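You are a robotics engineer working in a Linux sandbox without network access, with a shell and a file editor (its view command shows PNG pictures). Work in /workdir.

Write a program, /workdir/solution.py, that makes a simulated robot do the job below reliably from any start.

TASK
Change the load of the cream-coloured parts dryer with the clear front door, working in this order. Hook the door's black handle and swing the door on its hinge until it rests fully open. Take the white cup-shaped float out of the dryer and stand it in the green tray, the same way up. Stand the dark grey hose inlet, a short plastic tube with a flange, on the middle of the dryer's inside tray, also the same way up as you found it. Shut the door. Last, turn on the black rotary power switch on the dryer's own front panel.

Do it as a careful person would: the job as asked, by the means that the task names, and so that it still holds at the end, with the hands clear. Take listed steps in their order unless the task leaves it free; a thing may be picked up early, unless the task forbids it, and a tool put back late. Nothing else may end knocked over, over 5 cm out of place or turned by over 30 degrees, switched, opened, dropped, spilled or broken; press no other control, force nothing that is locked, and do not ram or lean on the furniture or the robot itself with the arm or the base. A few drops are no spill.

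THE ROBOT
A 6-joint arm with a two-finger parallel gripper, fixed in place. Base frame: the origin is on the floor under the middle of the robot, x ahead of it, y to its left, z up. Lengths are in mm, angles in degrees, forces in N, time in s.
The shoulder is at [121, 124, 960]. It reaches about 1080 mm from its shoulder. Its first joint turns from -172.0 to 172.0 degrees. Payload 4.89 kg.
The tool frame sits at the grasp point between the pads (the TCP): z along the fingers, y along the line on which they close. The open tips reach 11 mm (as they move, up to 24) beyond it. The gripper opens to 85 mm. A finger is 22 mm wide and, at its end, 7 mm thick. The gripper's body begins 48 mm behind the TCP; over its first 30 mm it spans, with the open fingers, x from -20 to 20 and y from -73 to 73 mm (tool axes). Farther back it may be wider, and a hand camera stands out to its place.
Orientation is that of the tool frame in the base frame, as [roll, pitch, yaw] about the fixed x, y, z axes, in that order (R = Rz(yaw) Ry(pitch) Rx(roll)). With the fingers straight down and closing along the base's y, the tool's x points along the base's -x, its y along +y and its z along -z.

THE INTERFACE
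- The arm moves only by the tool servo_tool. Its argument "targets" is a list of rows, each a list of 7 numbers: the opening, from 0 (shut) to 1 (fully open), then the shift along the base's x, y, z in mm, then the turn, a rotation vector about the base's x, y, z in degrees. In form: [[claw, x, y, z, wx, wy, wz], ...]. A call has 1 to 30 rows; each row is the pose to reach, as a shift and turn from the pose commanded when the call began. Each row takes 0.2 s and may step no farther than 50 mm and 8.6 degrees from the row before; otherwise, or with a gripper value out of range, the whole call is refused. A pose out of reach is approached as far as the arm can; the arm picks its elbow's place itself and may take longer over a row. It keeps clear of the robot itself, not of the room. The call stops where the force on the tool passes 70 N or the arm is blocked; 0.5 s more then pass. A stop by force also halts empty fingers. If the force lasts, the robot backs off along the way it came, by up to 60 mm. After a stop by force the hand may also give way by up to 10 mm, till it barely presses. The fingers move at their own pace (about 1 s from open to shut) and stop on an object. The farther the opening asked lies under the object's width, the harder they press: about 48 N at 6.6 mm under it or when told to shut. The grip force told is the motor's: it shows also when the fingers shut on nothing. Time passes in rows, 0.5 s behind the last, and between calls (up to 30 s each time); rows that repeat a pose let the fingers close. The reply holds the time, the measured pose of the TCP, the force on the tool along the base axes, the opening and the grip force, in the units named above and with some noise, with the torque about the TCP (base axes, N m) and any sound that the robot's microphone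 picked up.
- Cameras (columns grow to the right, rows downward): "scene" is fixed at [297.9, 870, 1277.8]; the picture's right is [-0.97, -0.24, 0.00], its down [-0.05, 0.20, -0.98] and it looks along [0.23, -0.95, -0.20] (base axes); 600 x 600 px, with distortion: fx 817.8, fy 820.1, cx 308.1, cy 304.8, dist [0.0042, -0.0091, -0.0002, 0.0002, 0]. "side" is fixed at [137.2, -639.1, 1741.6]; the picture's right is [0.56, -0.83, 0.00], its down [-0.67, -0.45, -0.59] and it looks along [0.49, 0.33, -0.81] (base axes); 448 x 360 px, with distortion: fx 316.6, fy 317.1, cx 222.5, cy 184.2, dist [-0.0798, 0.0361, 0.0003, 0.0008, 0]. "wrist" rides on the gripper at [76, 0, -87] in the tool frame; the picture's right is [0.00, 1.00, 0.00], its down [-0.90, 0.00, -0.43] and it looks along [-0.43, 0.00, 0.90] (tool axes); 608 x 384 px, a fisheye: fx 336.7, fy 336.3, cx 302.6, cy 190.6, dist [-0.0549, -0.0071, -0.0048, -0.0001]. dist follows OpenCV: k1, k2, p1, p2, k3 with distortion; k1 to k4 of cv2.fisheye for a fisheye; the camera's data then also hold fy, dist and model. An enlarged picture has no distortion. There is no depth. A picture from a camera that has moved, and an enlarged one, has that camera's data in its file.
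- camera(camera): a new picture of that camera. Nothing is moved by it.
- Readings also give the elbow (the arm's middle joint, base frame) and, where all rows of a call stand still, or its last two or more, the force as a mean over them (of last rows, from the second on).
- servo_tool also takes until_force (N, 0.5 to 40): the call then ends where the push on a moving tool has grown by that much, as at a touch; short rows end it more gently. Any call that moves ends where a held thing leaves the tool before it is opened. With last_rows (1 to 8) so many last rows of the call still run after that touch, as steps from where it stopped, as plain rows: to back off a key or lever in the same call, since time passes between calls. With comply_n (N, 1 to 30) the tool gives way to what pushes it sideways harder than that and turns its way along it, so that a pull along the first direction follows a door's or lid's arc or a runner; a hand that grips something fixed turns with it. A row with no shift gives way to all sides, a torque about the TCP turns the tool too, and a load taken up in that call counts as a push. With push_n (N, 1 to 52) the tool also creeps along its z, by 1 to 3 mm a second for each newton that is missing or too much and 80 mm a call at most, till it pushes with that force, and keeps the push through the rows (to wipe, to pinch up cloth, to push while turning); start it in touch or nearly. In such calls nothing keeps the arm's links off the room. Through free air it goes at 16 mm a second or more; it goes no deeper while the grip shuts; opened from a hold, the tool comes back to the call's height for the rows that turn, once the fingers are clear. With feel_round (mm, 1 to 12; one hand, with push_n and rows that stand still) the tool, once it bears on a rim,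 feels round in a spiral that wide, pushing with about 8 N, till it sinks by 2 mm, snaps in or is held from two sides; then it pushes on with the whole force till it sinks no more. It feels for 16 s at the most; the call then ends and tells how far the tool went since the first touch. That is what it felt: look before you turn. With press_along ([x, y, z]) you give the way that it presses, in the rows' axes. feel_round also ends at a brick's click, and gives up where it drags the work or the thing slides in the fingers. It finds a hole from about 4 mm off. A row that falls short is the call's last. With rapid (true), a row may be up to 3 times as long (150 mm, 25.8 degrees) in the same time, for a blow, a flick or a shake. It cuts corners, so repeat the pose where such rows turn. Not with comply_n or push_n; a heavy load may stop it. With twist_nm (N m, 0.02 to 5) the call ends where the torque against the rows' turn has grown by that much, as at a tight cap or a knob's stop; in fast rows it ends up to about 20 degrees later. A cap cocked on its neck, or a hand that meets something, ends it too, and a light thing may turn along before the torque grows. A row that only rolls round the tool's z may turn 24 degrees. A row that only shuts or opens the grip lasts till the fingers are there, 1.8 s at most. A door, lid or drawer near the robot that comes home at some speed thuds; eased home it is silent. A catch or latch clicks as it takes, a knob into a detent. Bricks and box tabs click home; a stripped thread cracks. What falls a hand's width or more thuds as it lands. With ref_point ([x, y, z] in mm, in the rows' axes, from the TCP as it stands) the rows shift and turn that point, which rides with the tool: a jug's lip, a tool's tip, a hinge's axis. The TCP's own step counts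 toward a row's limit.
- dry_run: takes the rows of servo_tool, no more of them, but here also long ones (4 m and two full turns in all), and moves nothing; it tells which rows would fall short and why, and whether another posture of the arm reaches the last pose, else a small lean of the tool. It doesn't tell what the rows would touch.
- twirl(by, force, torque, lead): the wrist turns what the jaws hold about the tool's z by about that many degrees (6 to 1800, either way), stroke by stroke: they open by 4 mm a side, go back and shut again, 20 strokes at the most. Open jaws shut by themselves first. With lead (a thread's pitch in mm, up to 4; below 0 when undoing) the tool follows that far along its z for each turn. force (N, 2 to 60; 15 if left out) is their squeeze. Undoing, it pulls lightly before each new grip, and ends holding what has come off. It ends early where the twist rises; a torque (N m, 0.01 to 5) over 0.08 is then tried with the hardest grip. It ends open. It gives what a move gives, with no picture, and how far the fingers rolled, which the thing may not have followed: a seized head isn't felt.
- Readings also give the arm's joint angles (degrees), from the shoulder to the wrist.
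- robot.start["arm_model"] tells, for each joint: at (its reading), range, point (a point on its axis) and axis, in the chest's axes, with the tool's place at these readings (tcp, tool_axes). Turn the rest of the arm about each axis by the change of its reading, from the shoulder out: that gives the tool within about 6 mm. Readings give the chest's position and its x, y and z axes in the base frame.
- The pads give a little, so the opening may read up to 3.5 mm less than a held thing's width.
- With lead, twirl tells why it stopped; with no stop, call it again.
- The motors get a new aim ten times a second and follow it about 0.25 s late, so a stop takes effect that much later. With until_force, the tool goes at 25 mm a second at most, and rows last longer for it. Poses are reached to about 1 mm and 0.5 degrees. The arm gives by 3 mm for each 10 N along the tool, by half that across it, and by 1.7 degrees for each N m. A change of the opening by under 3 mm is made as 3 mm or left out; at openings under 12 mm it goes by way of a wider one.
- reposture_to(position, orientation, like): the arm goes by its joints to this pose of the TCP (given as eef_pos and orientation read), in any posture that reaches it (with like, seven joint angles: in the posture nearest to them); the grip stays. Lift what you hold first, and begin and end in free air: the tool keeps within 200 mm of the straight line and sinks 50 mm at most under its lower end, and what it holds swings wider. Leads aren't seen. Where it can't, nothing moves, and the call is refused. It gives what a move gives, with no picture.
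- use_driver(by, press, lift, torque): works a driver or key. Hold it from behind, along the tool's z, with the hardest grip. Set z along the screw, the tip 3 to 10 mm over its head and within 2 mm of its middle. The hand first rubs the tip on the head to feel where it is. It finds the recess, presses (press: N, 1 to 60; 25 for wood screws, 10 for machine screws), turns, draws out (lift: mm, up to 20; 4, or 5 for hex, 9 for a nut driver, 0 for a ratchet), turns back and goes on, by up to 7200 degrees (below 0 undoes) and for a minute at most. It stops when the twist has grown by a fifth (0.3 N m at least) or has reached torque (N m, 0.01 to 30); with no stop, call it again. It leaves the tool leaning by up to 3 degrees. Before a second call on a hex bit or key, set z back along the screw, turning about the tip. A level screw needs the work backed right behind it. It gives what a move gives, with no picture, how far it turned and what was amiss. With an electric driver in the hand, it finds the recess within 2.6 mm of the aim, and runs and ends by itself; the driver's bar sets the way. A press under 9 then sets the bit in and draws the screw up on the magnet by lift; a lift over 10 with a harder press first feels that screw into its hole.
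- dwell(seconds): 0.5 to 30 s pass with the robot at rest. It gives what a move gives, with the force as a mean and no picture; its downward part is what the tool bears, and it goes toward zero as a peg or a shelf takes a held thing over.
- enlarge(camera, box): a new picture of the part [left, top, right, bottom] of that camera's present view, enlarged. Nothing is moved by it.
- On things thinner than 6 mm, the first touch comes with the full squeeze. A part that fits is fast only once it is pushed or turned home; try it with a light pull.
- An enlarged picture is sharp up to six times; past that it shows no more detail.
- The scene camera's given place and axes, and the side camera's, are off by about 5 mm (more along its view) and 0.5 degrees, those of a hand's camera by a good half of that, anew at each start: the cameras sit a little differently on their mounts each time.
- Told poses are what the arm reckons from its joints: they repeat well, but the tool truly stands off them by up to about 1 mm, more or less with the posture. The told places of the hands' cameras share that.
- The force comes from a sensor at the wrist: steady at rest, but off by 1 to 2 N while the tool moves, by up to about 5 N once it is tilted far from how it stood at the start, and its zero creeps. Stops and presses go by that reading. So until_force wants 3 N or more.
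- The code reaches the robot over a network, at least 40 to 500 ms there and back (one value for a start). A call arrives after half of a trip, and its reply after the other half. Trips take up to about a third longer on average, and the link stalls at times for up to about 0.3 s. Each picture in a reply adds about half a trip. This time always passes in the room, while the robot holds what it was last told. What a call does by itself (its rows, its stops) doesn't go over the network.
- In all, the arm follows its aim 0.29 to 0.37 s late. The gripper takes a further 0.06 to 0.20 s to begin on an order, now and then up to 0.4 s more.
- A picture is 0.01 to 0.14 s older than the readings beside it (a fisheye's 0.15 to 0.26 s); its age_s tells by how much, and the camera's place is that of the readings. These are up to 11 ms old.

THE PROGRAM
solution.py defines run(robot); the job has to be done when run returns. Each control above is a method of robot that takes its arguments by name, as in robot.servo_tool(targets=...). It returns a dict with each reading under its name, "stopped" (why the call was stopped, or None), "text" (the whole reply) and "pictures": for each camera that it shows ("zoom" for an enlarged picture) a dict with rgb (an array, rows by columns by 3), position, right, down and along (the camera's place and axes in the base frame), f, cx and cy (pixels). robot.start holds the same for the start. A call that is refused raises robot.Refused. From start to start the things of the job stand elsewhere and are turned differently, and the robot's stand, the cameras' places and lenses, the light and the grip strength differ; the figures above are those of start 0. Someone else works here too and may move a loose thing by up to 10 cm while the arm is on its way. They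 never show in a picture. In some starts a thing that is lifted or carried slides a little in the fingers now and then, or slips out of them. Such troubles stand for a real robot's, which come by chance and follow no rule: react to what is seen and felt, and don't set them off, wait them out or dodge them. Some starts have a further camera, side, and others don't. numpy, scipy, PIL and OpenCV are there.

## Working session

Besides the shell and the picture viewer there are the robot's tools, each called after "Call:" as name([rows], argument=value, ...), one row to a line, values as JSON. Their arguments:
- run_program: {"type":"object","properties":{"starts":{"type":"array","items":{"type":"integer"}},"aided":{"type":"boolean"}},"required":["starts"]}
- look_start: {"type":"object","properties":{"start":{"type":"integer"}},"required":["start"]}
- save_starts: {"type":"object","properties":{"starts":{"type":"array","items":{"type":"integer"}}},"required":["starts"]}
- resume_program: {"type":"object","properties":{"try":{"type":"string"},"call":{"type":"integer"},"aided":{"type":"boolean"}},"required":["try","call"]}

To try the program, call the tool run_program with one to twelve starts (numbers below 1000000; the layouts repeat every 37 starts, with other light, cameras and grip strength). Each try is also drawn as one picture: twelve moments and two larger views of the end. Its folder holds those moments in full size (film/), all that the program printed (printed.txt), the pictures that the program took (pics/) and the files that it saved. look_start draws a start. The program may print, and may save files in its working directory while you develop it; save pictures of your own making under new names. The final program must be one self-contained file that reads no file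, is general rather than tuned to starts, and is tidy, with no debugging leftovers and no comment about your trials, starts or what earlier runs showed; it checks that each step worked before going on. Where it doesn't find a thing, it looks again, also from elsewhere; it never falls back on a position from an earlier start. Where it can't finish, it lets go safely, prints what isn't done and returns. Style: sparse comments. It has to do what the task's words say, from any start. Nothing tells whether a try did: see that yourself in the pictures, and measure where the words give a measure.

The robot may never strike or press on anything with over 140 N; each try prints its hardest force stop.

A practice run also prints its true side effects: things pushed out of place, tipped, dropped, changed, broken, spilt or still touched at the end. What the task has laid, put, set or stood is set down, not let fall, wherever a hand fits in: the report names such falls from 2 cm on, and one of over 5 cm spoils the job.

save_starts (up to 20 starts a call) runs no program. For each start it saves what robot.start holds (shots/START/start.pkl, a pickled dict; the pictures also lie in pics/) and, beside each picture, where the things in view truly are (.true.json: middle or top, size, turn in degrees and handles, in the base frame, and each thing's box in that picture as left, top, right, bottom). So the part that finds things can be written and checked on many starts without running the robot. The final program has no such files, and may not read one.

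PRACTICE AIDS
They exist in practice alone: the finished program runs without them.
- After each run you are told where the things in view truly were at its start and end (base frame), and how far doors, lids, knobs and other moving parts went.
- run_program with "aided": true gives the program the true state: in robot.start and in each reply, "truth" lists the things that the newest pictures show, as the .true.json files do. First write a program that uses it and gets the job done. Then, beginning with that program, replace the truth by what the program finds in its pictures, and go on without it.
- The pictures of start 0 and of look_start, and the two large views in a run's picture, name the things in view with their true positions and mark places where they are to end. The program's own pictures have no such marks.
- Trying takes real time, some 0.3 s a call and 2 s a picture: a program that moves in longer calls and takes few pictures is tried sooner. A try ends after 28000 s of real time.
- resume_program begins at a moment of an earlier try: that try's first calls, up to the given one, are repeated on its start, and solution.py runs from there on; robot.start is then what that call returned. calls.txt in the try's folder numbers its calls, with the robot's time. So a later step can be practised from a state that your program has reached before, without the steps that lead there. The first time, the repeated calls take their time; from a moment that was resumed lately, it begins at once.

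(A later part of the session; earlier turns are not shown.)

Call:
run_program(starts=[74,75,76,77,78,79,80,81,82,83,88,89])

```text
start 74: the program ran to its end; ended at 267 s after 121 calls; force stops 0; side effects: none; picture: runs/027_start74/film.png
truly, at the start (base frame, mm): parts dryer door middle [789.0, -371.0, 968.0], turned to 0.0 degrees (shut 0.0, open 110.0); unwelded float middle [861.0, -450.0, 888.0], turned -58.0 degrees; washing bench good tray top [508.0, -426.0, 808.0], turned 51.0 degrees; hose inlet middle [407.0, -569.0, 821.0], turned 17.0 degrees; parts dryer tray top [863.0, -438.0, 862.0], turned -135.0 degrees; parts dryer power switch middle [658.0, -496.0, 936.0], turned to 0.0 degrees (shut 0.0, open 90.0); parts dryer start button middle [608.0, -553.0, 936.0], slid to -0.0 (shut 0.0, open 4.0); washing bench good tray middle [508.0, -426.0, 825.0], turned 51.0 degrees; wet washed fan shell middle [607.0, -227.0, 809.0], turned -133.0 degrees; wet washed fan shell middle [681.0, -153.0, 809.0], turned -133.0 degrees
truly, at the end (base frame, mm): parts dryer door middle [789.0, -371.0, 968.0], turned to -0.0 degrees (shut 0.0, open 110.0); unwelded float middle [506.0, -427.0, 834.0], turned -69.0 degrees; washing bench good tray top [508.0, -426.0, 808.0], turned 51.0 degrees; hose inlet middle [864.0, -438.0, 883.0], turned -9.0 degrees; parts dryer tray top [863.0, -438.0, 862.0], turned -135.0 degrees; parts dryer power switch middle [658.0, -496.0, 936.0], turned to 90.0 degrees (shut 0.0, open 90.0); washing bench good tray middle [508.0, -426.0, 825.0], turned 51.0 degrees; parts dryer start button middle [608.0, -553.0, 936.0], slid to -0.0 (shut 0.0, open 4.0); wet washed fan shell middle [607.0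, -227.0, 809.0], turned -133.0 degrees; wet washed fan shell middle [681.0, -153.0, 809.0], turned -133.0 degrees; dirty mould backing plate middle [276.0, -615.0, 813.0], turned -135.0 degrees
truly, parts that move: parts dryer door turns from 0 (shut) to 110 (open) degrees: 0 at the start, 0 to 110 on the way, -0 at the end; parts dryer power switch turns from 0 (shut) to 90 (open) degrees: 0 at the start, 0 to 90 on the way, 90 at the end; parts dryer start button slides from 0 (shut) to 4 (open) mm: -0 at the start, -0 to -0 on the way, -0 at the end; parts dryer fan turns from 0 (shut) to 360 (open) degrees: 0 at the start, 0 to 0 on the way, 0 at the end; ultrasonic bath start button slides from 0 (shut) to 4 (open) mm: -0 at the start, -0 to -0 on the way, -0 at the end; ultrasonic bath power switch turns from 0 (shut) to 90 (open) degrees: -0 at the start, -0 to -0 on the way, -0 at the end; washing bench left drawer slides from 0 (shut) to 360 (open) mm: 0 at the start, 0 to 0 on the way, 0 at the end; washing bench right drawer slides from 0 (shut) to 360 (open) mm: 0 at the start, 0 to 0 on the way, 0 at the end

start 75: the program ran to its end; ended at 290 s after 125 calls; force stops 0; side effects: none; picture: runs/027_start75/film.png
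truly, at the start (base frame, mm): parts dryer door middle [753.0, -335.0, 968.0], turned to 0.0 degrees (shut 0.0, open 110.0); unwelded float middle [799.0, -415.0, 888.0], turned -144.0 degrees; washing bench good tray top [291.0, -563.0, 808.0], turned 159.0 degrees; hose inlet middle [170.0, -709.0, 821.0], turned 69.0 degrees; parts dryer tray top [827.0, -403.0, 862.0], turned -135.0 degrees; parts dryer power switch middle [622.0, -461.0, 936.0], turned to 0.0 degrees (shut 0.0, open 90.0); parts dryer start button middle [572.0, -517.0, 936.0], slid to -0.0 (shut 0.0, open 4.0); wet washed fan shell middle [460.0, -303.0, 809.0], turned -133.0 degrees; wet washed fan shell middle [386.0, -378.0, 809.0], turned -133.0 degrees; washing bench good tray middle [291.0, -563.0, 825.0], turned 159.0 degrees
truly, at the end (base frame, mm): parts dryer door middle [753.0, -335.0, 968.0], turned to 0.0 degrees (shut 0.0, open 110.0); washing bench good tray top [291.0, -563.0, 808.0], turned 159.0 degrees; hose inlet middle [828.0, -407.0, 883.0], turned -153.0 degrees; parts dryer tray top [827.0, -403.0, 862.0], turned -135.0 degrees; parts dryer power switch middle [622.0, -461.0, 936.0], turned to 90.0 degrees (shut 0.0, open 90.0); wet washed fan shell middle [460.0, -303.0, 809.0], turned -133.0 degrees; parts dryer start button middle [572.0, -517.0, 936.0], slid to -0.0 (shut 0.0, open 4.0); wet washed fan shell middle [386.0, -378.0, 809.0], turned -133.0 degrees; washing bench good tray middle [291.0, -563.0, 825.0], turned 159.0 degrees
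truly, parts that move: parts dryer door turns from 0 (shut) to 110 (open) degrees: 0 at the start, 0 to 110 on the way, 0 at the end; parts dryer power switch turns from 0 (shut) to 90 (open) degrees: 0 at the start, 0 to 90 on the way, 90 at the end; parts dryer start button slides from 0 (shut) to 4 (open) mm: -0 at the start, -0 to -0 on the way, -0 at the end; parts dryer fan turns from 0 (shut) to 360 (open) degrees: 0 at the start, 0 to 0 on the way, 0 at the end; ultrasonic bath start button slides from 0 (shut) to 4 (open) mm: -0 at the start, -0 to -0 on the way, -0 at the end; ultrasonic bath power switch turns from 0 (shut) to 90 (open) degrees: -0 at the start, -0 to -0 on the way, -0 at the end; washing bench left drawer slides from 0 (shut) to 360 (open) mm: 0 at the start, 0 to 0 on the way, 0 at the end; washing bench right drawer slides from 0 (shut) to 360 (open) mm: 0 at the start, 0 to 0 on the way, 0 at the end

start 76: the program ran to its end; ended at 351 s after 152 calls; force stops 0; side effects: none; picture: runs/027_start76/film.png
truly, at the start (base frame, mm): parts dryer door middle [753.0, -335.0, 968.0], turned to 0.0 degrees (shut 0.0, open 110.0); unwelded float middle [832.0, -380.0, 888.0], turned 133.0 degrees; washing bench good tray top [540.0, -314.0, 808.0], turned 109.0 degrees; hose inlet middle [417.0, -468.0, 821.0], turned -52.0 degrees; parts dryer power switch middle [622.0, -461.0, 936.0], turned to 0.0 degrees (shut 0.0, open 90.0); dirty mould backing plate middle [297.0, -523.0, 813.0], turned -135.0 degrees
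truly, at the end (base frame, mm): parts dryer door middle [753.0, -335.0, 968.0], turned to -0.0 degrees (shut 0.0, open 110.0); unwelded float middle [541.0, -315.0, 834.0], turned 33.0 degrees; washing bench good tray top [540.0, -314.0, 808.0], turned 109.0 degrees; hose inlet middle [831.0, -403.0, 883.0], turned -37.0 degrees; parts dryer tray top [827.0, -403.0, 862.0], turned -135.0 degrees; parts dryer power switch middle [622.0, -461.0, 936.0], turned to 89.8 degrees (shut 0.0, open 90.0); washing bench good tray middle [540.0, -314.0, 825.0], turned 109.0 degrees; parts dryer start button middle [572.0, -517.0, 936.0], slid to -0.0 (shut 0.0, open 4.0); wet washed fan shell middle [628.0, -136.0, 809.0], turned -133.0 degrees; dirty mould backing plate middle [297.0, -523.0, 813.0], turned -135.0 degrees; wet washed fan shell middle [702.0, -62.0, 809.0], turned -133.0 degrees
truly, parts that move: parts dryer door turns from 0 (shut) to 110 (open) degrees: 0 at the start, 0 to 110 on the way, -0 at the end; parts dryer power switch turns from 0 (shut) to 90 (open) degrees: 0 at the start, 0 to 89.8 on the way, 89.8 at the end; parts dryer start button slides from 0 (shut) to 4 (open) mm: -0 at the start, -0 to -0 on the way, -0 at the end; parts dryer fan turns from 0 (shut) to 360 (open) degrees: 0 at the start, 0 to 0 on the way, 0 at the end; ultrasonic bath start button slides from 0 (shut) to 4 (open) mm: -0 at the start, -0 to -0 on the way, -0 at the end; ultrasonic bath power switch turns from 0 (shut) to 90 (open) degrees: -0 at the start, -0 to -0 on the way, -0 at the end; washing bench left drawer slides from 0 (shut) to 360 (open) mm: 0 at the start, 0 to 0 on the way, 0 at the end; washing bench right drawer slides from 0 (shut) to 360 (open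) mm: 0 at the start, 0 to 0 on the way, 0 at the end

start 77: the program ran to its end; ended at 265 s after 121 calls; force stops 0; side effects: none; picture: runs/027_start77/film.png
truly, at the start (base frame, mm): parts dryer door middle [718.0, -300.0, 968.0], turned to 0.0 degrees (shut 0.0, open 110.0); unwelded float middle [774.0, -375.0, 888.0], turned -118.0 degrees; washing bench good tray top [450.0, -252.0, 808.0], turned 24.0 degrees; hose inlet middle [376.0, -460.0, 821.0], turned -106.0 degrees; parts dryer tray top [792.0, -368.0, 862.0], turned -135.0 degrees; parts dryer power switch middle [587.0, -425.0, 936.0], turned to 0.0 degrees (shut 0.0, open 90.0); dirty mould backing plate middle [247.0, -502.0, 813.0], turned -135.0 degrees; parts dryer start button middle [537.0, -482.0, 936.0], slid to -0.0 (shut 0.0, open 4.0); clean mould backing plate middle [106.0, -643.0, 813.0], turned -135.0 degrees; washing bench good tray middle [450.0, -252.0, 825.0], turned 24.0 degrees; sponge middle [304.0, -728.0, 816.0]
truly, at the end (base frame, mm): parts dryer door middle [718.0, -300.0, 968.0], turned to -0.0 degrees (shut 0.0, open 110.0); unwelded float middle [449.0, -255.0, 834.0], turned -146.0 degrees; washing bench good tray top [450.0, -252.0, 808.0], turned 24.0 degrees; hose inlet middle [793.0, -368.0, 883.0], turned -123.0 degrees; parts dryer tray top [792.0, -368.0, 862.0], turned -135.0 degrees; parts dryer power switch middle [587.0, -425.0, 936.0], turned to 89.9 degrees (shut 0.0, open 90.0); washing bench good tray middle [450.0, -252.0, 825.0], turned 24.0 degrees; parts dryer start button middle [537.0, -482.0, 936.0], slid to -0.0 (shut 0.0, open 4.0); wet washed fan shell middle [579.0, -114.0, 809.0], turned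 -133.0 degrees; dirty mould backing plate middle [247.0, -502.0, 813.0], turned -135.0 degrees; wet washed fan shell middle [653.0, -40.0, 809.0], turned -133.0 degrees
truly, parts that move: parts dryer door turns from 0 (shut) to 110 (open) degrees: 0 at the start, 0 to 110 on the way, -0 at the end; parts dryer power switch turns from 0 (shut) to 90 (open) degrees: 0 at the start, 0 to 89.9 on the way, 89.9 at the end; parts dryer start button slides from 0 (shut) to 4 (open) mm: -0 at the start, -0 to -0 on the way, -0 at the end; parts dryer fan turns from 0 (shut) to 360 (open) degrees: 0 at the start, 0 to 0 on the way, 0 at the end; ultrasonic bath start button slides from 0 (shut) to 4 (open) mm: -0 at the start, -0 to -0 on the way, -0 at the end; ultrasonic bath power switch turns from 0 (shut) to 90 (open) degrees: -0 at the start, -0 to -0 on the way, -0 at the end; washing bench left drawer slides from 0 (shut) to 360 (open) mm: 0 at the start, 0 to 0 on the way, 0 at the end; washing bench right drawer slides from 0 (shut) to 360 (open) mm: 0 at the start, 0 to 0 on the way, 0 at the end

start 78: the program ran to its end; ended at 314 s after 140 calls; force stops 0; side effects: none; picture: runs/027_start78/film.png
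truly, at the start (base frame, mm): parts dryer door middle [770.0, 295.0, 968.0], turned to 0.0 degrees (shut 0.0, open 110.0); unwelded float middle [873.0, 278.0, 888.0], turned 179.0 degrees; washing bench good tray top [593.0, -122.0, 808.0], turned -92.0 degrees; hose inlet middle [643.0, -322.0, 821.0], turned 27.0 degrees; parts dryer tray top [870.0, 300.0, 862.0], turned -90.0 degrees; parts dryer power switch middle [766.0, 114.0, 936.0], turned to 0.0 degrees (shut 0.0, open 90.0); washing bench good tray middle [593.0, -122.0, 825.0], turned -92.0 degrees; parts dryer start button middle [771.0, 39.0, 936.0], slid to -0.0 (shut 0.0, open 4.0)
truly, at the end (base frame, mm): parts dryer door middle [770.0, 295.0, 968.0], turned to -0.0 degrees (shut 0.0, open 110.0); unwelded float middle [611.0, -124.0, 834.0], turned 139.0 degrees; washing bench good tray top [593.0, -122.0, 808.0], turned -92.0 degrees; hose inlet middle [873.0, 298.0, 883.0], turned 38.0 degrees; parts dryer tray top [870.0, 300.0, 862.0], turned -90.0 degrees; parts dryer power switch middle [766.0, 114.0, 936.0], turned to 90.0 degrees (shut 0.0, open 90.0); wet washed fan shell middle [540.0, 159.0, 809.0], turned -88.0 degrees; parts dryer start button middle [771.0, 39.0, 936.0], slid to -0.0 (shut 0.0, open 4.0); wet washed fan shell middle [540.0, 54.0, 809.0], turned -88.0 degrees; washing bench good tray middle [593.0, -122.0, 825.0], turned -92.0 degrees
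truly, parts that move: parts dryer door turns from 0 (shut) to 110 (open) degrees: 0 at the start, 0 to 110 on the way, -0 at the end; parts dryer power switch turns from 0 (shut) to 90 (open) degrees: 0 at the start, 0 to 90 on the way, 90 at the end; parts dryer start button slides from 0 (shut) to 4 (open) mm: -0 at the start, -0 to -0 on the way, -0 at the end; ultrasonic bath start button slides from 0 (shut) to 4 (open) mm: -0 at the start, -0 to -0 on the way, -0 at the end; ultrasonic bath power switch turns from 0 (shut) to 90 (open) degrees: -0 at the start, -0 to -0 on the way, -0 at the end; washing bench left drawer slides from 0 (shut) to 360 (open) mm: 0 at the start, 0 to 0 on the way, 0 at the end; parts dryer fan turns from 0 (shut) to 360 (open) degrees: 0 at the start, 0 to 0 on the way, 0 at the end; washing bench right drawer slides from 0 (shut) to 360 (open) mm: 0 at the start, 0 to 0 on the way, 0 at the end

start 79: the program ran to its end; ended at 348 s after 148 calls; force stops 0; side effects: none; picture: runs/027_start79/film.png
truly, at the start (base frame, mm): parts dryer door middle [753.0, -265.0, 968.0], turned to 0.0 degrees (shut 0.0, open 110.0); unwelded float middle [849.0, -313.0, 888.0], turned 40.0 degrees; washing bench good tray top [396.0, -310.0, 808.0], turned 131.0 degrees; hose inlet middle [334.0, -465.0, 821.0], turned 1.0 degrees; parts dryer tray top [827.0, -332.0, 862.0], turned -135.0 degrees; parts dryer power switch middle [622.0, -390.0, 936.0], turned to 0.0 degrees (shut 0.0, open 90.0); dirty mould backing plate middle [221.0, -529.0, 813.0], turned -135.0 degrees; sponge middle [339.0, -693.0, 816.0]; clean mould backing plate middle [79.0, -670.0, 813.0], turned -135.0 degrees; parts dryer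 start button middle [572.0, -447.0, 936.0], slid to -0.0 (shut 0.0, open 4.0); washing bench good tray middle [396.0, -310.0, 825.0], turned 131.0 degrees
truly, at the end (base frame, mm): parts dryer door middle [753.0, -265.0, 968.0], turned to -0.0 degrees (shut 0.0, open 110.0); unwelded float middle [397.0, -310.0, 834.0], turned -50.0 degrees; washing bench good tray top [396.0, -310.0, 808.0], turned 131.0 degrees; hose inlet middle [829.0, -334.0, 883.0], turned -15.0 degrees; parts dryer tray top [827.0, -332.0, 862.0], turned -135.0 degrees; parts dryer power switch middle [622.0, -390.0, 936.0], turned to 89.9 degrees (shut 0.0, open 90.0); parts dryer start button middle [572.0, -447.0, 936.0], slid to -0.0 (shut 0.0, open 4.0); washing bench good tray middle [396.0, -310.0, 825.0], turned 131.0 degrees; wet washed fan shell middle [552.0, -141.0, 809.0], turned -133.0 degrees; wet washed fan shell middle [626.0, -67.0, 809.0], turned -133.0 degrees; dirty mould backing plate middle [221.0, -529.0, 813.0], turned -135.0 degrees
truly, parts that move: parts dryer door turns from 0 (shut) to 110 (open) degrees: 0 at the start, 0 to 110 on the way, -0 at the end; parts dryer power switch turns from 0 (shut) to 90 (open) degrees: 0 at the start, 0 to 89.9 on the way, 89.9 at the end; parts dryer start button slides from 0 (shut) to 4 (open) mm: -0 at the start, -0 to -0 on the way, -0 at the end; parts dryer fan turns from 0 (shut) to 360 (open) degrees: 0 at the start, 0 to 0 on the way, 0 at the end; ultrasonic bath start button slides from 0 (shut) to 4 (open) mm: -0 at the start, -0 to -0 on the way, -0 at the end; ultrasonic bath power switch turns from 0 (shut) to 90 (open) degrees: -0 at the start, -0 to -0 on the way, -0 at the end; washing bench left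 drawer slides from 0 (shut) to 360 (open) mm: 0 at the start, 0 to 0 on the way, 0 at the end; washing bench right drawer slides from 0 (shut) to 360 (open) mm: 0 at the start, 0 to 0 on the way, 0 at the end

start 80: the program ran to its end; ended at 285 s after 123 calls; force stops 0; side effects: none; picture: runs/027_start80/film.png
truly, at the start (base frame, mm): parts dryer door middle [789.0, -371.0, 968.0], turned to 0.0 degrees (shut 0.0, open 110.0); unwelded float middle [833.0, -429.0, 888.0], turned -106.0 degrees; washing bench good tray top [382.0, -484.0, 808.0], turned 176.0 degrees; hose inlet middle [311.0, -692.0, 821.0], turned 170.0 degrees; parts dryer tray top [863.0, -438.0, 862.0], turned -135.0 degrees; parts dryer power switch middle [658.0, -496.0, 936.0], turned to 0.0 degrees (shut 0.0, open 90.0); wet washed fan shell middle [601.0, -187.0, 809.0], turned -133.0 degrees; wet washed fan shell middle [527.0, -261.0, 809.0], turned -133.0 degrees
truly, at the end (base frame, mm): parts dryer door middle [789.0, -371.0, 968.0], turned to -0.0 degrees (shut 0.0, open 110.0); unwelded float middle [383.0, -483.0, 834.0], turned -140.0 degrees; washing bench good tray top [382.0, -484.0, 808.0], turned 176.0 degrees; hose inlet middle [864.0, -441.0, 883.0], turned -96.0 degrees; parts dryer tray top [863.0, -438.0, 862.0], turned -135.0 degrees; parts dryer power switch middle [658.0, -496.0, 936.0], turned to 89.9 degrees (shut 0.0, open 90.0); parts dryer start button middle [608.0, -553.0, 936.0], slid to -0.0 (shut 0.0, open 4.0); wet washed fan shell middle [527.0, -261.0, 809.0], turned -133.0 degrees; washing bench good tray middle [382.0, -484.0, 825.0], turned 176.0 degrees; wet washed fan shell middle [601.0, -187.0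, 809.0], turned -133.0 degrees
truly, parts that move: parts dryer door turns from 0 (shut) to 110 (open) degrees: 0 at the start, 0 to 110 on the way, -0 at the end; parts dryer power switch turns from 0 (shut) to 90 (open) degrees: 0 at the start, 0 to 89.9 on the way, 89.9 at the end; parts dryer start button slides from 0 (shut) to 4 (open) mm: -0 at the start, -0 to -0 on the way, -0 at the end; parts dryer fan turns from 0 (shut) to 360 (open) degrees: 0 at the start, 0 to 0 on the way, 0 at the end; ultrasonic bath start button slides from 0 (shut) to 4 (open) mm: -0 at the start, -0 to -0 on the way, -0 at the end; ultrasonic bath power switch turns from 0 (shut) to 90 (open) degrees: -0 at the start, -0 to -0 on the way, -0 at the end; washing bench left drawer slides from 0 (shut) to 360 (open) mm: 0 at the start, 0 to 0 on the way, 0 at the end; washing bench right drawer slides from 0 (shut) to 360 (open) mm: 0 at the start, 0 to 0 on the way, 0 at the end

start 81: the program ran to its end; ended at 261 s after 119 calls; force stops 0; side effects: none; picture: runs/027_start81/film.png
truly, at the start (base frame, mm): parts dryer door middle [548.0, 470.0, 968.0], turned to 0.0 degrees (shut 0.0, open 110.0); unwelded float middle [623.0, 576.0, 888.0], turned 118.0 degrees; washing bench good tray top [760.0, 57.0, 808.0], turned -53.0 degrees; hose inlet middle [786.0, -177.0, 821.0], turned 152.0 degrees; parts dryer power switch middle [673.0, 339.0, 936.0], turned to 0.0 degrees (shut 0.0, open 90.0); wet washed fan shell middle [479.0, 214.0, 809.0], turned -43.0 degrees; parts dryer start button middle [730.0, 289.0, 936.0], slid to -0.0 (shut 0.0, open 4.0)
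truly, at the end (base frame, mm): parts dryer door middle [548.0, 470.0, 968.0], turned to -0.0 degrees (shut 0.0, open 110.0); unwelded float middle [759.0, 58.0, 834.0], turned 103.0 degrees; washing bench good tray top [760.0, 57.0, 808.0], turned -53.0 degrees; hose inlet middle [614.0, 544.0, 883.0], turned -156.0 degrees; parts dryer tray top [615.0, 544.0, 862.0], turned -45.0 degrees; parts dryer power switch middle [673.0, 339.0, 936.0], turned to 89.6 degrees (shut 0.0, open 90.0); wet washed fan shell middle [479.0, 214.0, 809.0], turned -43.0 degrees; parts dryer start button middle [730.0, 289.0, 936.0], slid to -0.0 (shut 0.0, open 4.0); wet washed fan shell middle [553.0, 140.0, 809.0], turned -43.0 degrees; washing bench good tray middle [760.0, 57.0, 825.0], turned -53.0 degrees
truly, parts that move: parts dryer door turns from 0 (shut) to 110 (open) degrees: 0 at the start, 0 to 110 on the way, -0 at the end; parts dryer power switch turns from 0 (shut) to 90 (open) degrees: 0 at the start, 0 to 89.6 on the way, 89.6 at the end; parts dryer start button slides from 0 (shut) to 4 (open) mm: -0 at the start, -0 to -0 on the way, -0 at the end; ultrasonic bath start button slides from 0 (shut) to 4 (open) mm: -0 at the start, -0 to -0 on the way, -0 at the end; ultrasonic bath power switch turns from 0 (shut) to 90 (open) degrees: -0 at the start, -0 to -0 on the way, -0 at the end; washing bench left drawer slides from 0 (shut) to 360 (open) mm: 0 at the start, 0 to 0 on the way, 0 at the end; parts dryer fan turns from 0 (shut) to 360 (open) degrees: 0 at the start, 0 to 0 on the way, 0 at the end; washing bench right drawer slides from 0 (shut) to 360 (open) mm: 0 at the start, 0 to 0 on the way, 0 at the end

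start 82: the program ran to its end; ended at 285 s after 125 calls; force stops 0; side effects: none; picture: runs/027_start82/film.png
truly, at the start (base frame, mm): parts dryer door middle [770.0, 345.0, 968.0], turned to 0.0 degrees (shut 0.0, open 110.0); unwelded float middle [886.0, 323.0, 888.0], turned -94.0 degrees; washing bench good tray top [611.0, 37.0, 808.0], turned 29.0 degrees; hose inlet middle [482.0, -232.0, 821.0], turned 88.0 degrees; parts dryer tray top [870.0, 350.0, 862.0], turned -90.0 degrees; parts dryer power switch middle [766.0, 164.0, 936.0], turned to 0.0 degrees (shut 0.0, open 90.0); wet washed fan shell middle [540.0, 284.0, 809.0], turned -88.0 degrees; wet washed fan shell middle [540.0, 388.0, 809.0], turned -88.0 degrees
truly, at the end (base frame, mm): parts dryer door middle [770.0, 345.0, 968.0], turned to -0.0 degrees (shut 0.0, open 110.0); unwelded float middle [611.0, 36.0, 834.0], turned -155.0 degrees; washing bench good tray top [611.0, 37.0, 808.0], turned 29.0 degrees; hose inlet middle [870.0, 350.0, 883.0], turned 166.0 degrees; parts dryer tray top [870.0, 350.0, 862.0], turned -90.0 degrees; parts dryer power switch middle [766.0, 164.0, 936.0], turned to 89.8 degrees (shut 0.0, open 90.0); parts dryer start button middle [771.0, 89.0, 936.0], slid to -0.0 (shut 0.0, open 4.0); washing bench good tray middle [611.0, 37.0, 825.0], turned 29.0 degrees; wet washed fan shell middle [540.0, 284.0, 809.0], turned -88.0 degrees; wet washed fan shell middle [540.0, 388.0, 809.0], turned -88.0 degrees; dirty mould backing plate middle [580.0, -225.0, 813.0], turned -90.0 degrees
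truly, parts that move: parts dryer door turns from 0 (shut) to 110 (open) degrees: 0 at the start, 0 to 110 on the way, -0 at the end; parts dryer power switch turns from 0 (shut) to 90 (open) degrees: 0 at the start, 0 to 89.8 on the way, 89.8 at the end; parts dryer start button slides from 0 (shut) to 4 (open) mm: -0 at the start, -0 to -0 on the way, -0 at the end; parts dryer fan turns from 0 (shut) to 360 (open) degrees: 0 at the start, 0 to 0 on the way, 0 at the end; ultrasonic bath start button slides from 0 (shut) to 4 (open) mm: -0 at the start, -0 to -0 on the way, -0 at the end; ultrasonic bath power switch turns from 0 (shut) to 90 (open) degrees: -0 at the start, -0 to -0 on the way, -0 at the end; washing bench left drawer slides from 0 (shut) to 360 (open) mm: 0 at the start, 0 to 0 on the way, 0 at the end; washing bench right drawer slides from 0 (shut) to 360 (open) mm: 0 at the start, 0 to 0 on the way, 0 at the end

start 83: the program ran to its end; ended at 253 s after 122 calls; force stops 0; side effects: none; picture: runs/027_start83/film.png
truly, at the start (base frame, mm): parts dryer door middle [612.0, -406.0, 968.0], turned to 0.0 degrees (shut 0.0, open 110.0); unwelded float middle [680.0, -496.0, 888.0], turned 60.0 degrees; washing bench good tray top [119.0, -580.0, 808.0], turned 134.0 degrees; hose inlet middle [55.0, -774.0, 821.0], turned 47.0 degrees; parts dryer tray top [686.0, -474.0, 862.0], turned -135.0 degrees; parts dryer power switch middle [481.0, -531.0, 936.0], turned to 0.0 degrees (shut 0.0, open 90.0); parts dryer start button middle [431.0, -588.0, 936.0], slid to -0.0 (shut 0.0, open 4.0); wet washed fan shell middle [240.0, -453.0, 809.0], turned -133.0 degrees; washing bench good tray middle [119.0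, -580.0, 825.0], turned 134.0 degrees; wet washed fan shell middle [314.0, -379.0, 809.0], turned -133.0 degrees
truly, at the end (base frame, mm): parts dryer door middle [612.0, -406.0, 968.0], turned to -0.0 degrees (shut 0.0, open 110.0); unwelded float middle [118.0, -579.0, 834.0], turned -10.0 degrees; washing bench good tray top [119.0, -580.0, 808.0], turned 134.0 degrees; hose inlet middle [685.0, -473.0, 883.0], turned 153.0 degrees; parts dryer tray top [686.0, -474.0, 862.0], turned -135.0 degrees; parts dryer power switch middle [481.0, -531.0, 936.0], turned to 90.0 degrees (shut 0.0, open 90.0); wet washed fan shell middle [314.0, -379.0, 809.0], turned -133.0 degrees; parts dryer start button middle [431.0, -588.0, 936.0], slid to -0.0 (shut 0.0, open 4.0); wet washed fan shell middle [240.0, -453.0, 809.0], turned -133.0 degrees; washing bench good tray middle [119.0, -580.0, 825.0], turned 134.0 degrees
truly, parts that move: parts dryer door turns from 0 (shut) to 110 (open) degrees: 0 at the start, 0 to 110 on the way, -0 at the end; parts dryer power switch turns from 0 (shut) to 90 (open) degrees: 0 at the start, 0 to 90 on the way, 90 at the end; parts dryer start button slides from 0 (shut) to 4 (open) mm: -0 at the start, -0 to -0 on the way, -0 at the end; ultrasonic bath start button slides from 0 (shut) to 4 (open) mm: -0 at the start, -0 to -0 on the way, -0 at the end; ultrasonic bath power switch turns from 0 (shut) to 90 (open) degrees: -0 at the start, -0 to -0 on the way, -0 at the end; washing bench left drawer slides from 0 (shut) to 360 (open) mm: 0 at the start, 0 to 0 on the way, 0 at the end; parts dryer fan turns from 0 (shut) to 360 (open) degrees: 0 at the start, 0 to 0 on the way, 0 at the end; washing bench right drawer slides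 from 0 (shut) to 360 (open) mm: 0 at the start, 0 to 0 on the way, 0 at the end

start 88: the program ran to its end; ended at 364 s after 164 calls; force stops 0; side effects: none; picture: runs/027_start88/film.png
truly, at the start (base frame, mm): parts dryer door middle [770.0, 295.0, 968.0], turned to 0.0 degrees (shut 0.0, open 110.0); unwelded float middle [889.0, 285.0, 888.0], turned -23.0 degrees; washing bench good tray top [570.0, -88.0, 808.0], turned -93.0 degrees; hose inlet middle [604.0, -270.0, 821.0], turned 141.0 degrees; parts dryer tray top [870.0, 300.0, 862.0], turned -90.0 degrees; parts dryer power switch middle [766.0, 114.0, 936.0], turned to 0.0 degrees (shut 0.0, open 90.0); parts dryer start button middle [771.0, 39.0, 936.0], slid to -0.0 (shut 0.0, open 4.0); washing bench good tray middle [570.0, -88.0, 825.0], turned -93.0 degrees; wet washed fan shell middle [540.0, 112.0, 809.0], turned -88.0 degrees
truly, at the end (base frame, mm): parts dryer door middle [770.0, 295.0, 968.0], turned to -0.0 degrees (shut 0.0, open 110.0); unwelded float middle [569.0, -88.0, 834.0], turned -107.0 degrees; washing bench good tray top [570.0, -88.0, 808.0], turned -94.0 degrees; hose inlet middle [871.0, 300.0, 883.0], turned 138.0 degrees; parts dryer tray top [870.0, 300.0, 862.0], turned -90.0 degrees; parts dryer power switch middle [766.0, 114.0, 936.0], turned to 90.0 degrees (shut 0.0, open 90.0); wet washed fan shell middle [540.0, 112.0, 809.0], turned -88.0 degrees; parts dryer start button middle [771.0, 39.0, 936.0], slid to -0.0 (shut 0.0, open 4.0); wet washed fan shell middle [540.0, 217.0, 809.0], turned -88.0 degrees; washing bench good tray middle [570.0, -88.0, 825.0], turned -94.0 degrees
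truly, parts that move: parts dryer door turns from 0 (shut) to 110 (open) degrees: 0 at the start, 0 to 110 on the way, -0 at the end; parts dryer power switch turns from 0 (shut) to 90 (open) degrees: 0 at the start, 0 to 90 on the way, 90 at the end; parts dryer start button slides from 0 (shut) to 4 (open) mm: -0 at the start, -0 to -0 on the way, -0 at the end; parts dryer fan turns from 0 (shut) to 360 (open) degrees: 0 at the start, 0 to 0 on the way, 0 at the end; ultrasonic bath start button slides from 0 (shut) to 4 (open) mm: -0 at the start, -0 to -0 on the way, -0 at the end; ultrasonic bath power switch turns from 0 (shut) to 90 (open) degrees: -0 at the start, -0 to -0 on the way, -0 at the end; washing bench left drawer slides from 0 (shut) to 360 (open) mm: 0 at the start, 0 to 0 on the way, 0 at the end; washing bench right drawer slides from 0 (shut) to 360 (open) mm: 0 at the start, 0 to 0 on the way, 0 at the end

start 89: the program ran to its end; ended at 261 s after 121 calls; force stops 0; side effects: none; picture: runs/027_start89/film.png
truly, at the start (base frame, mm): parts dryer door middle [718.0, -371.0, 968.0], turned to 0.0 degrees (shut 0.0, open 110.0); unwelded float middle [769.0, -441.0, 888.0], turned -63.0 degrees; washing bench good tray top [472.0, -416.0, 808.0], turned -45.0 degrees; hose inlet middle [267.0, -425.0, 821.0], turned -102.0 degrees; parts dryer tray top [792.0, -438.0, 862.0], turned -135.0 degrees; parts dryer power switch middle [587.0, -496.0, 936.0], turned to 0.0 degrees (shut 0.0, open 90.0); parts dryer start button middle [537.0, -553.0, 936.0], slid to -0.0 (shut 0.0, open 4.0); washing bench good tray middle [472.0, -416.0, 825.0], turned -45.0 degrees; dirty mould backing plate middle [243.0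, -577.0, 813.0], turned -135.0 degrees; wet washed fan shell middle [574.0, -190.0, 809.0], turned -133.0 degrees
truly, at the end (base frame, mm): parts dryer door middle [718.0, -371.0, 968.0], turned to 0.0 degrees (shut 0.0, open 110.0); unwelded float middle [471.0, -416.0, 834.0], turned -143.0 degrees; washing bench good tray top [472.0, -416.0, 808.0], turned -45.0 degrees; hose inlet middle [794.0, -439.0, 883.0], turned -167.0 degrees; parts dryer tray top [792.0, -438.0, 862.0], turned -135.0 degrees; parts dryer power switch middle [587.0, -496.0, 936.0], turned to 89.9 degrees (shut 0.0, open 90.0); washing bench good tray middle [472.0, -416.0, 825.0], turned -45.0 degrees; parts dryer start button middle [537.0, -553.0, 936.0], slid to -0.0 (shut 0.0, open 4.0); wet washed fan shell middle [574.0, -190.0, 809.0], turned -133.0 degrees; dirty mould backing plate middle [243.0, -577.0, 813.0], turned -135.0 degrees; wet washed fan shell middle [648.0, -115.0, 809.0], turned -133.0 degrees
truly, parts that move: parts dryer door turns from 0 (shut) to 110 (open) degrees: 0 at the start, 0 to 110 on the way, 0 at the end; parts dryer power switch turns from 0 (shut) to 90 (open) degrees: 0 at the start, 0 to 89.9 on the way, 89.9 at the end; parts dryer start button slides from 0 (shut) to 4 (open) mm: -0 at the start, -0 to -0 on the way, -0 at the end; ultrasonic bath start button slides from 0 (shut) to 4 (open) mm: -0 at the start, -0 to -0 on the way, -0 at the end; ultrasonic bath power switch turns from 0 (shut) to 90 (open) degrees: -0 at the start, -0 to -0 on the way, -0 at the end; washing bench left drawer slides from 0 (shut) to 360 (open) mm: 0 at the start, 0 to 0 on the way, 0 at the end; parts dryer fan turns from 0 (shut) to 360 (open) degrees: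 0 at the start, 0 to 0 on the way, 0 at the end; washing bench right drawer slides from 0 (shut) to 360 (open) mm: 0 at the start, 0 to 0 on the way, 0 at the end
```

```bash
cd /workdir/runs; wc -c 027_*/printed.txt; ls 027_start75/pics/*.png | xargs -n1 basename | tr '\n' ' '; echo; ls 027_start88/pics/*.png | xargs -n1 basename| tr '\n' ' '; python - <<'E'
import glob,cv2,numpy as np
for s in (75,88):
    F=sorted(glob.glob(f'/workdir/runs/027_start{s}/pics/*wrist.png'))[5:]
    I=[cv2.putText(cv2.resize(cv2.imread(f),(304,192)),f.split('/')[-1][:3],(4,16),0,0.55,(0,255,255),2) for f in F]
    I+=[0*I[0]]*(-len(I)%5)
    cv2.imwrite(f'/workdir/dev/chk{s}.jpg',np.vstack([np.hstack(I[k:k+5]) for k in range(0,len(I),5)]))
E
```

```text
0 027_start74/printed.txt
0 027_start75/printed.txt
0 027_start76/printed.txt
0 027_start77/printed.txt
0 027_start78/printed.txt
0 027_start79/printed.txt
0 027_start80/printed.txt
0 027_start81/printed.txt
0 027_start82/printed.txt
0 027_start83/printed.txt
0 027_start88/printed.txt
0 027_start89/printed.txt
0 total
000_scene.png 000_side.png 000_wrist.png 004_wrist.png 007_wrist.png 011_wrist.png 016_wrist.png 032_wrist.png 038_wrist.png 044_wrist.png 049_wrist.png 053_wrist.png 060_wrist.png 069_wrist.png 074_wrist.png 078_wrist.png 081_wrist.png 086_wrist.png 090_wrist.png 103_wrist.png 109_wrist.png 112_wrist.png 116_wrist.png 122_wrist.png 141_wrist.png 154_wrist.png 
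000_scene.png 000_side.png 000_wrist.png 003_wrist.png 007_wrist.png 011_wrist.png 016_wrist.png 031_wrist.png 037_wrist.png 043_wrist.png 048_wrist.png 052_wrist.png 059_wrist.png 067_wrist.png 072_wrist.png 076_wrist.png 079_wrist.png 083_wrist.png 086_wrist.png 099_wrist.png 105_wrist.png 110_wrist.png 113_wrist.png 121_wrist.png 126_wrist.png 132_wrist.png 136_wrist.png 147_wrist.png 153_wrist.png 156_wrist.png 159_wrist.png 165_wrist.png 184_wrist.png 197_wrist.png 
```

View /workdir/dev/chk75.jpg

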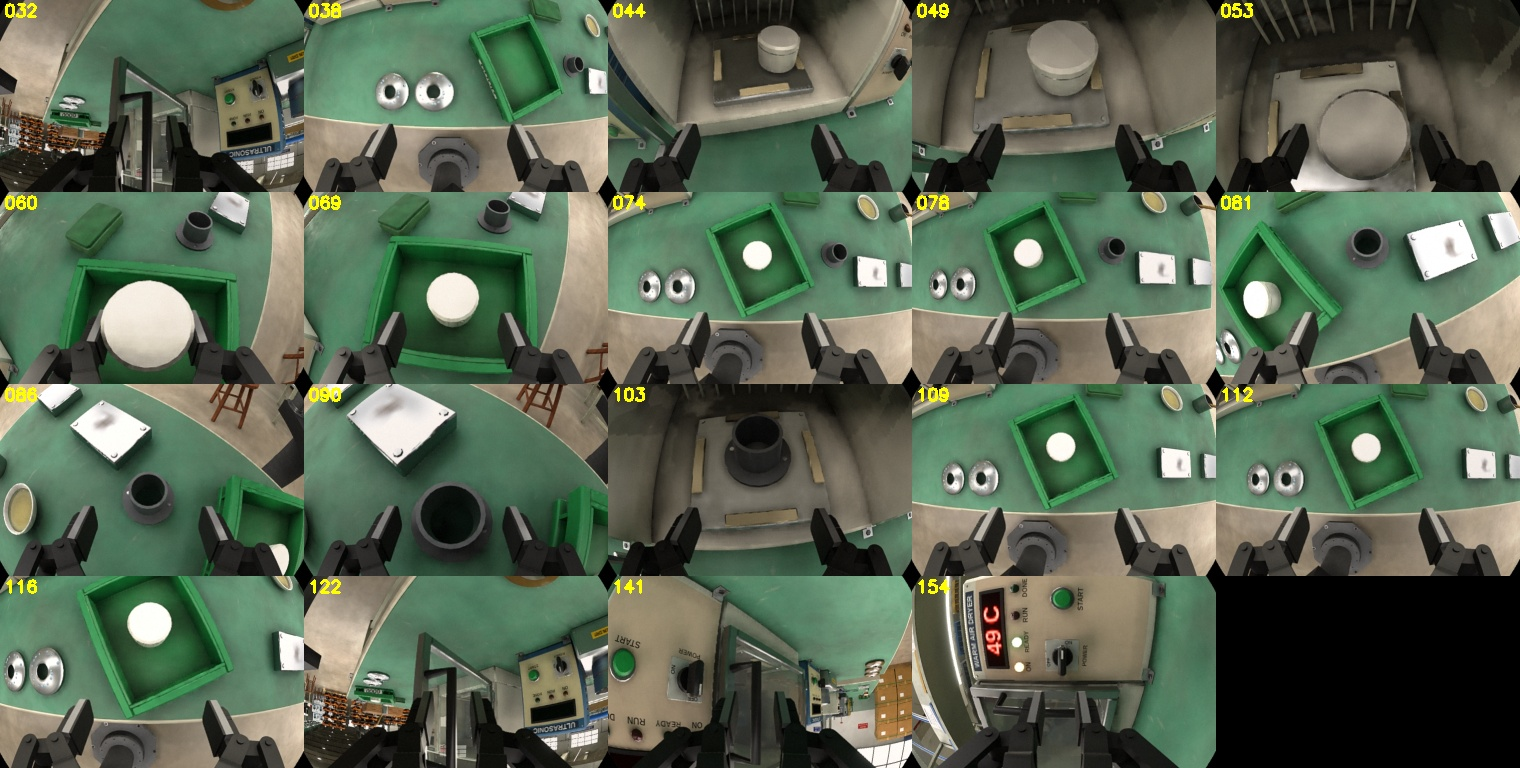

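View /workdir/dev/chk88.jpg

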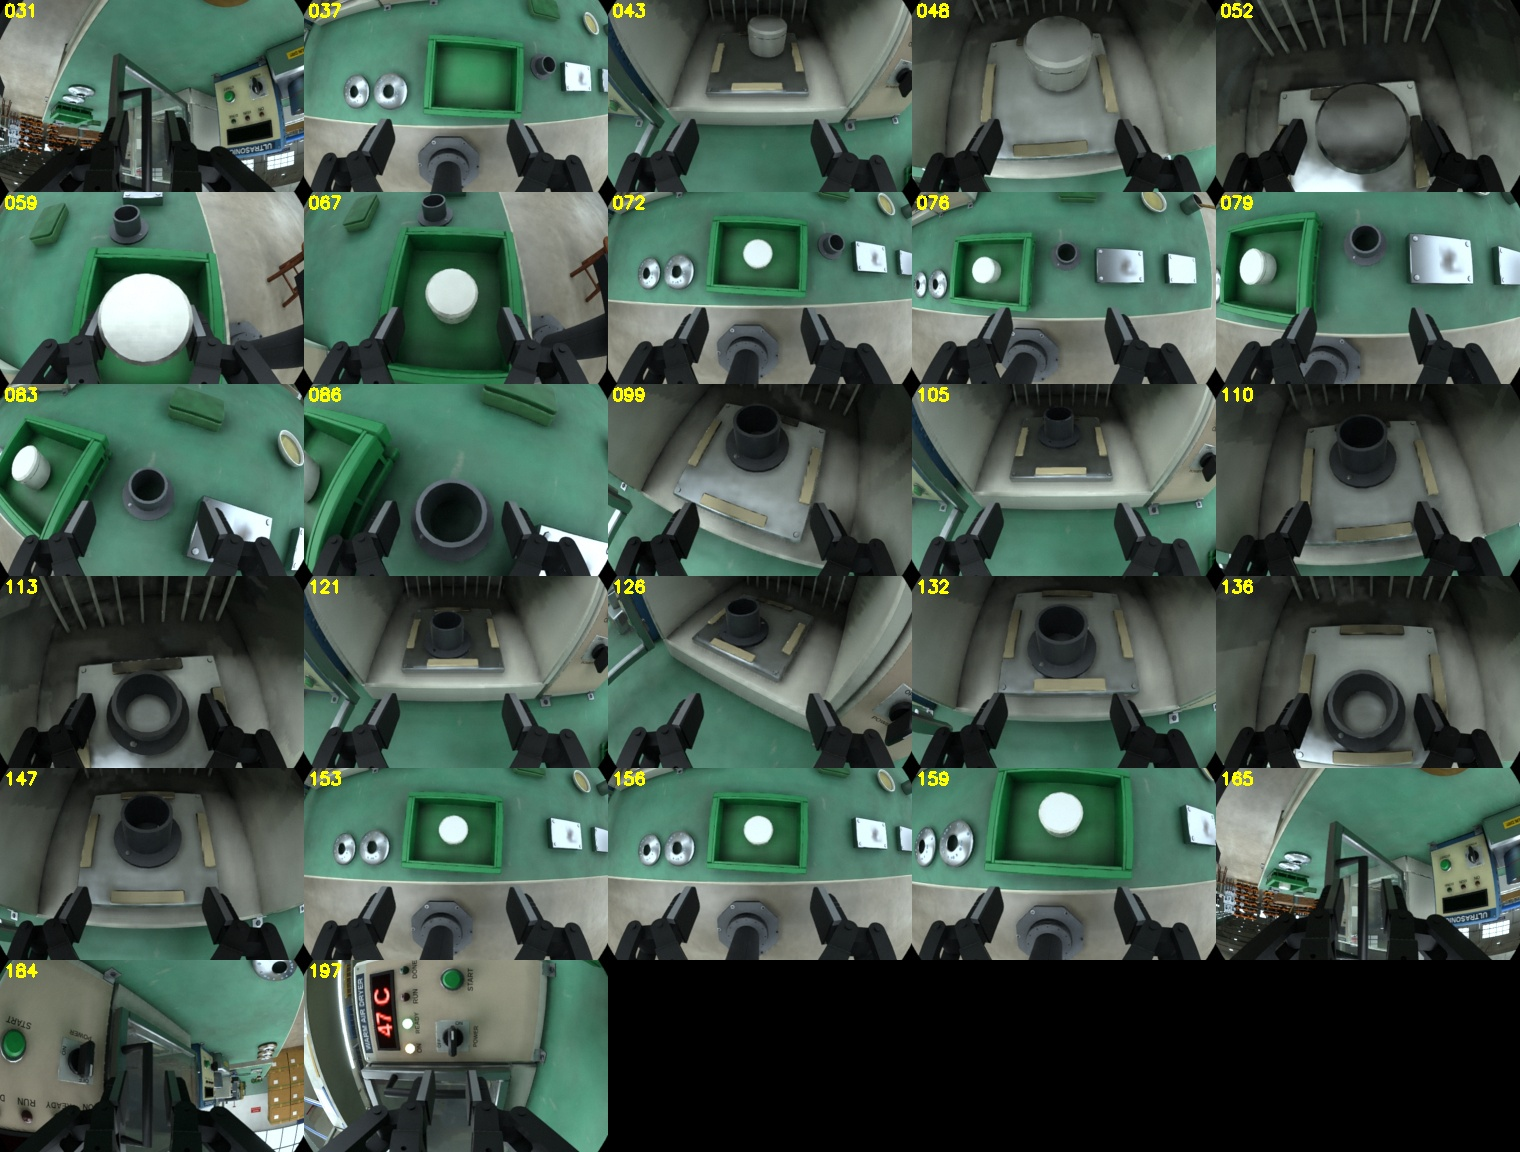

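```bash
cd /workdir/runs; python - <<'E'
import glob,cv2,numpy as np
R=[]
for s in (76,78,79):
    F=sorted(glob.glob(f'/workdir/runs/027_start{s}/pics/*wrist.png'))[7:-3]
    I=[cv2.putText(cv2.resize(cv2.imread(f),(228,144)),f'{s}:'+f.split('/')[-1][:3],(4,16),0,0.5,(0,255,255),2) for f in F]
    I+=[0*I[0]]*(-len(I)%7)
    R+=[np.hstack(I[k:k+7]) for k in range(0,len(I),7)]
cv2.imwrite('/workdir/dev/chk3.jpg',np.vstack(R))
E
```

```text
(no output)
```

View /workdir/dev/chk3.jpg

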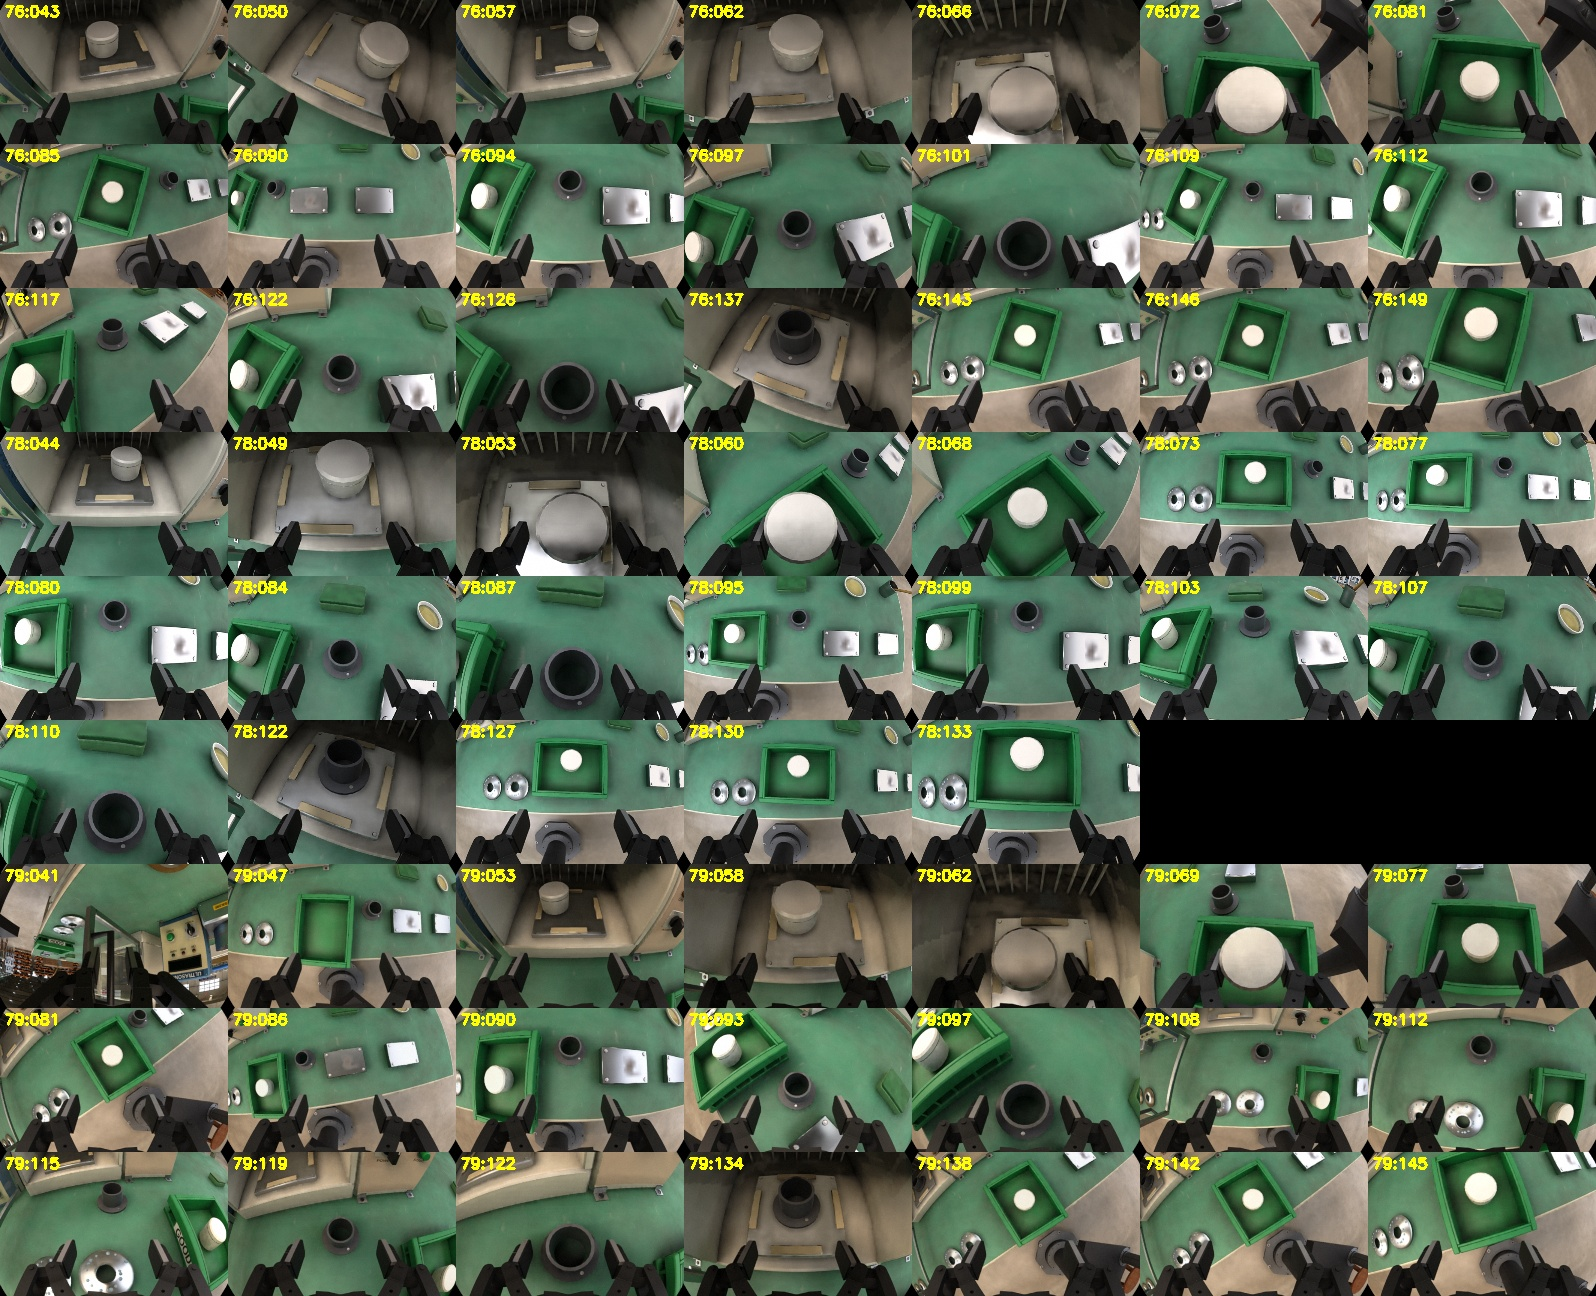

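```bash
cd /workdir/runs; python - <<'E'
import re,glob,collections
C=collections.Counter()
for f in sorted(glob.glob('01[7-9]_*/printed.txt')+glob.glob('02[014]_*/printed.txt')):
    L=open(f).read().split('\n');part=None
    for i,l in enumerate(L):
        if l.startswith('>> locate_part'): part=l.split()[2]
        if l.startswith('>> plan'): g=re.search(r'grip (\S+)',l)
        if l.startswith('>> take True'):
            W=[];drop=False
            for m in L[i-1:]:
                if 'Dropped' in m: drop=True;break
                x=re.search(r' w ([\d.]+) ([\d.]+)',m)
                if x:
                    if float(x.group(1))>70: break
                    W.append((float(x.group(1)),round(float(x.group(2)))))
                    if W[-1][1]<1: drop=True;break
            C[part,drop]+=1
            if drop or part=='hose' and C[part,drop]%4==0: print(f[:12],part,g and g.group(1),'DROP' if drop else '',' '.join(f'{a}/{b}' for a,b in W))
print(C)
E
```

```text
018_start3/p None 42,0.0,0.0 DROP 57.5/45 45.3/0
019_start14/ None 42,0.0,0.0 DROP 54.1/45 52.5/39 44.8/0
019_start32/ None 42,0.0,0.0 DROP 56.7/39 56.7/39 45.6/0
019_start32/ None 46,0.0,0.0 DROP 56.4/37 56.4/38 45.6/0
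019_start32/ None 42,0.0,0.0 DROP 56.7/39 56.7/40 45.6/0
019_start7/p None 42,0.0,0.0 DROP 57.1/36 57.1/37 45.5/0
021_start31/ hose 42,0.0  58.4/36 58.4/37 58.4/36 58.4/37 58.4/36 58.4/36 58.4/37
024_start52/ hose 42,0.0 DROP 57.2/48 45.1/0
024_start65/ hose 60,0.0  61.2/42 61.2/42 61.2/42 61.2/42 61.2/42 61.2/42 61.2/42
Counter({(None, False): 28, ('hose', False): 9, ('float', False): 7, (None, True): 6, ('hose', True): 1})
```

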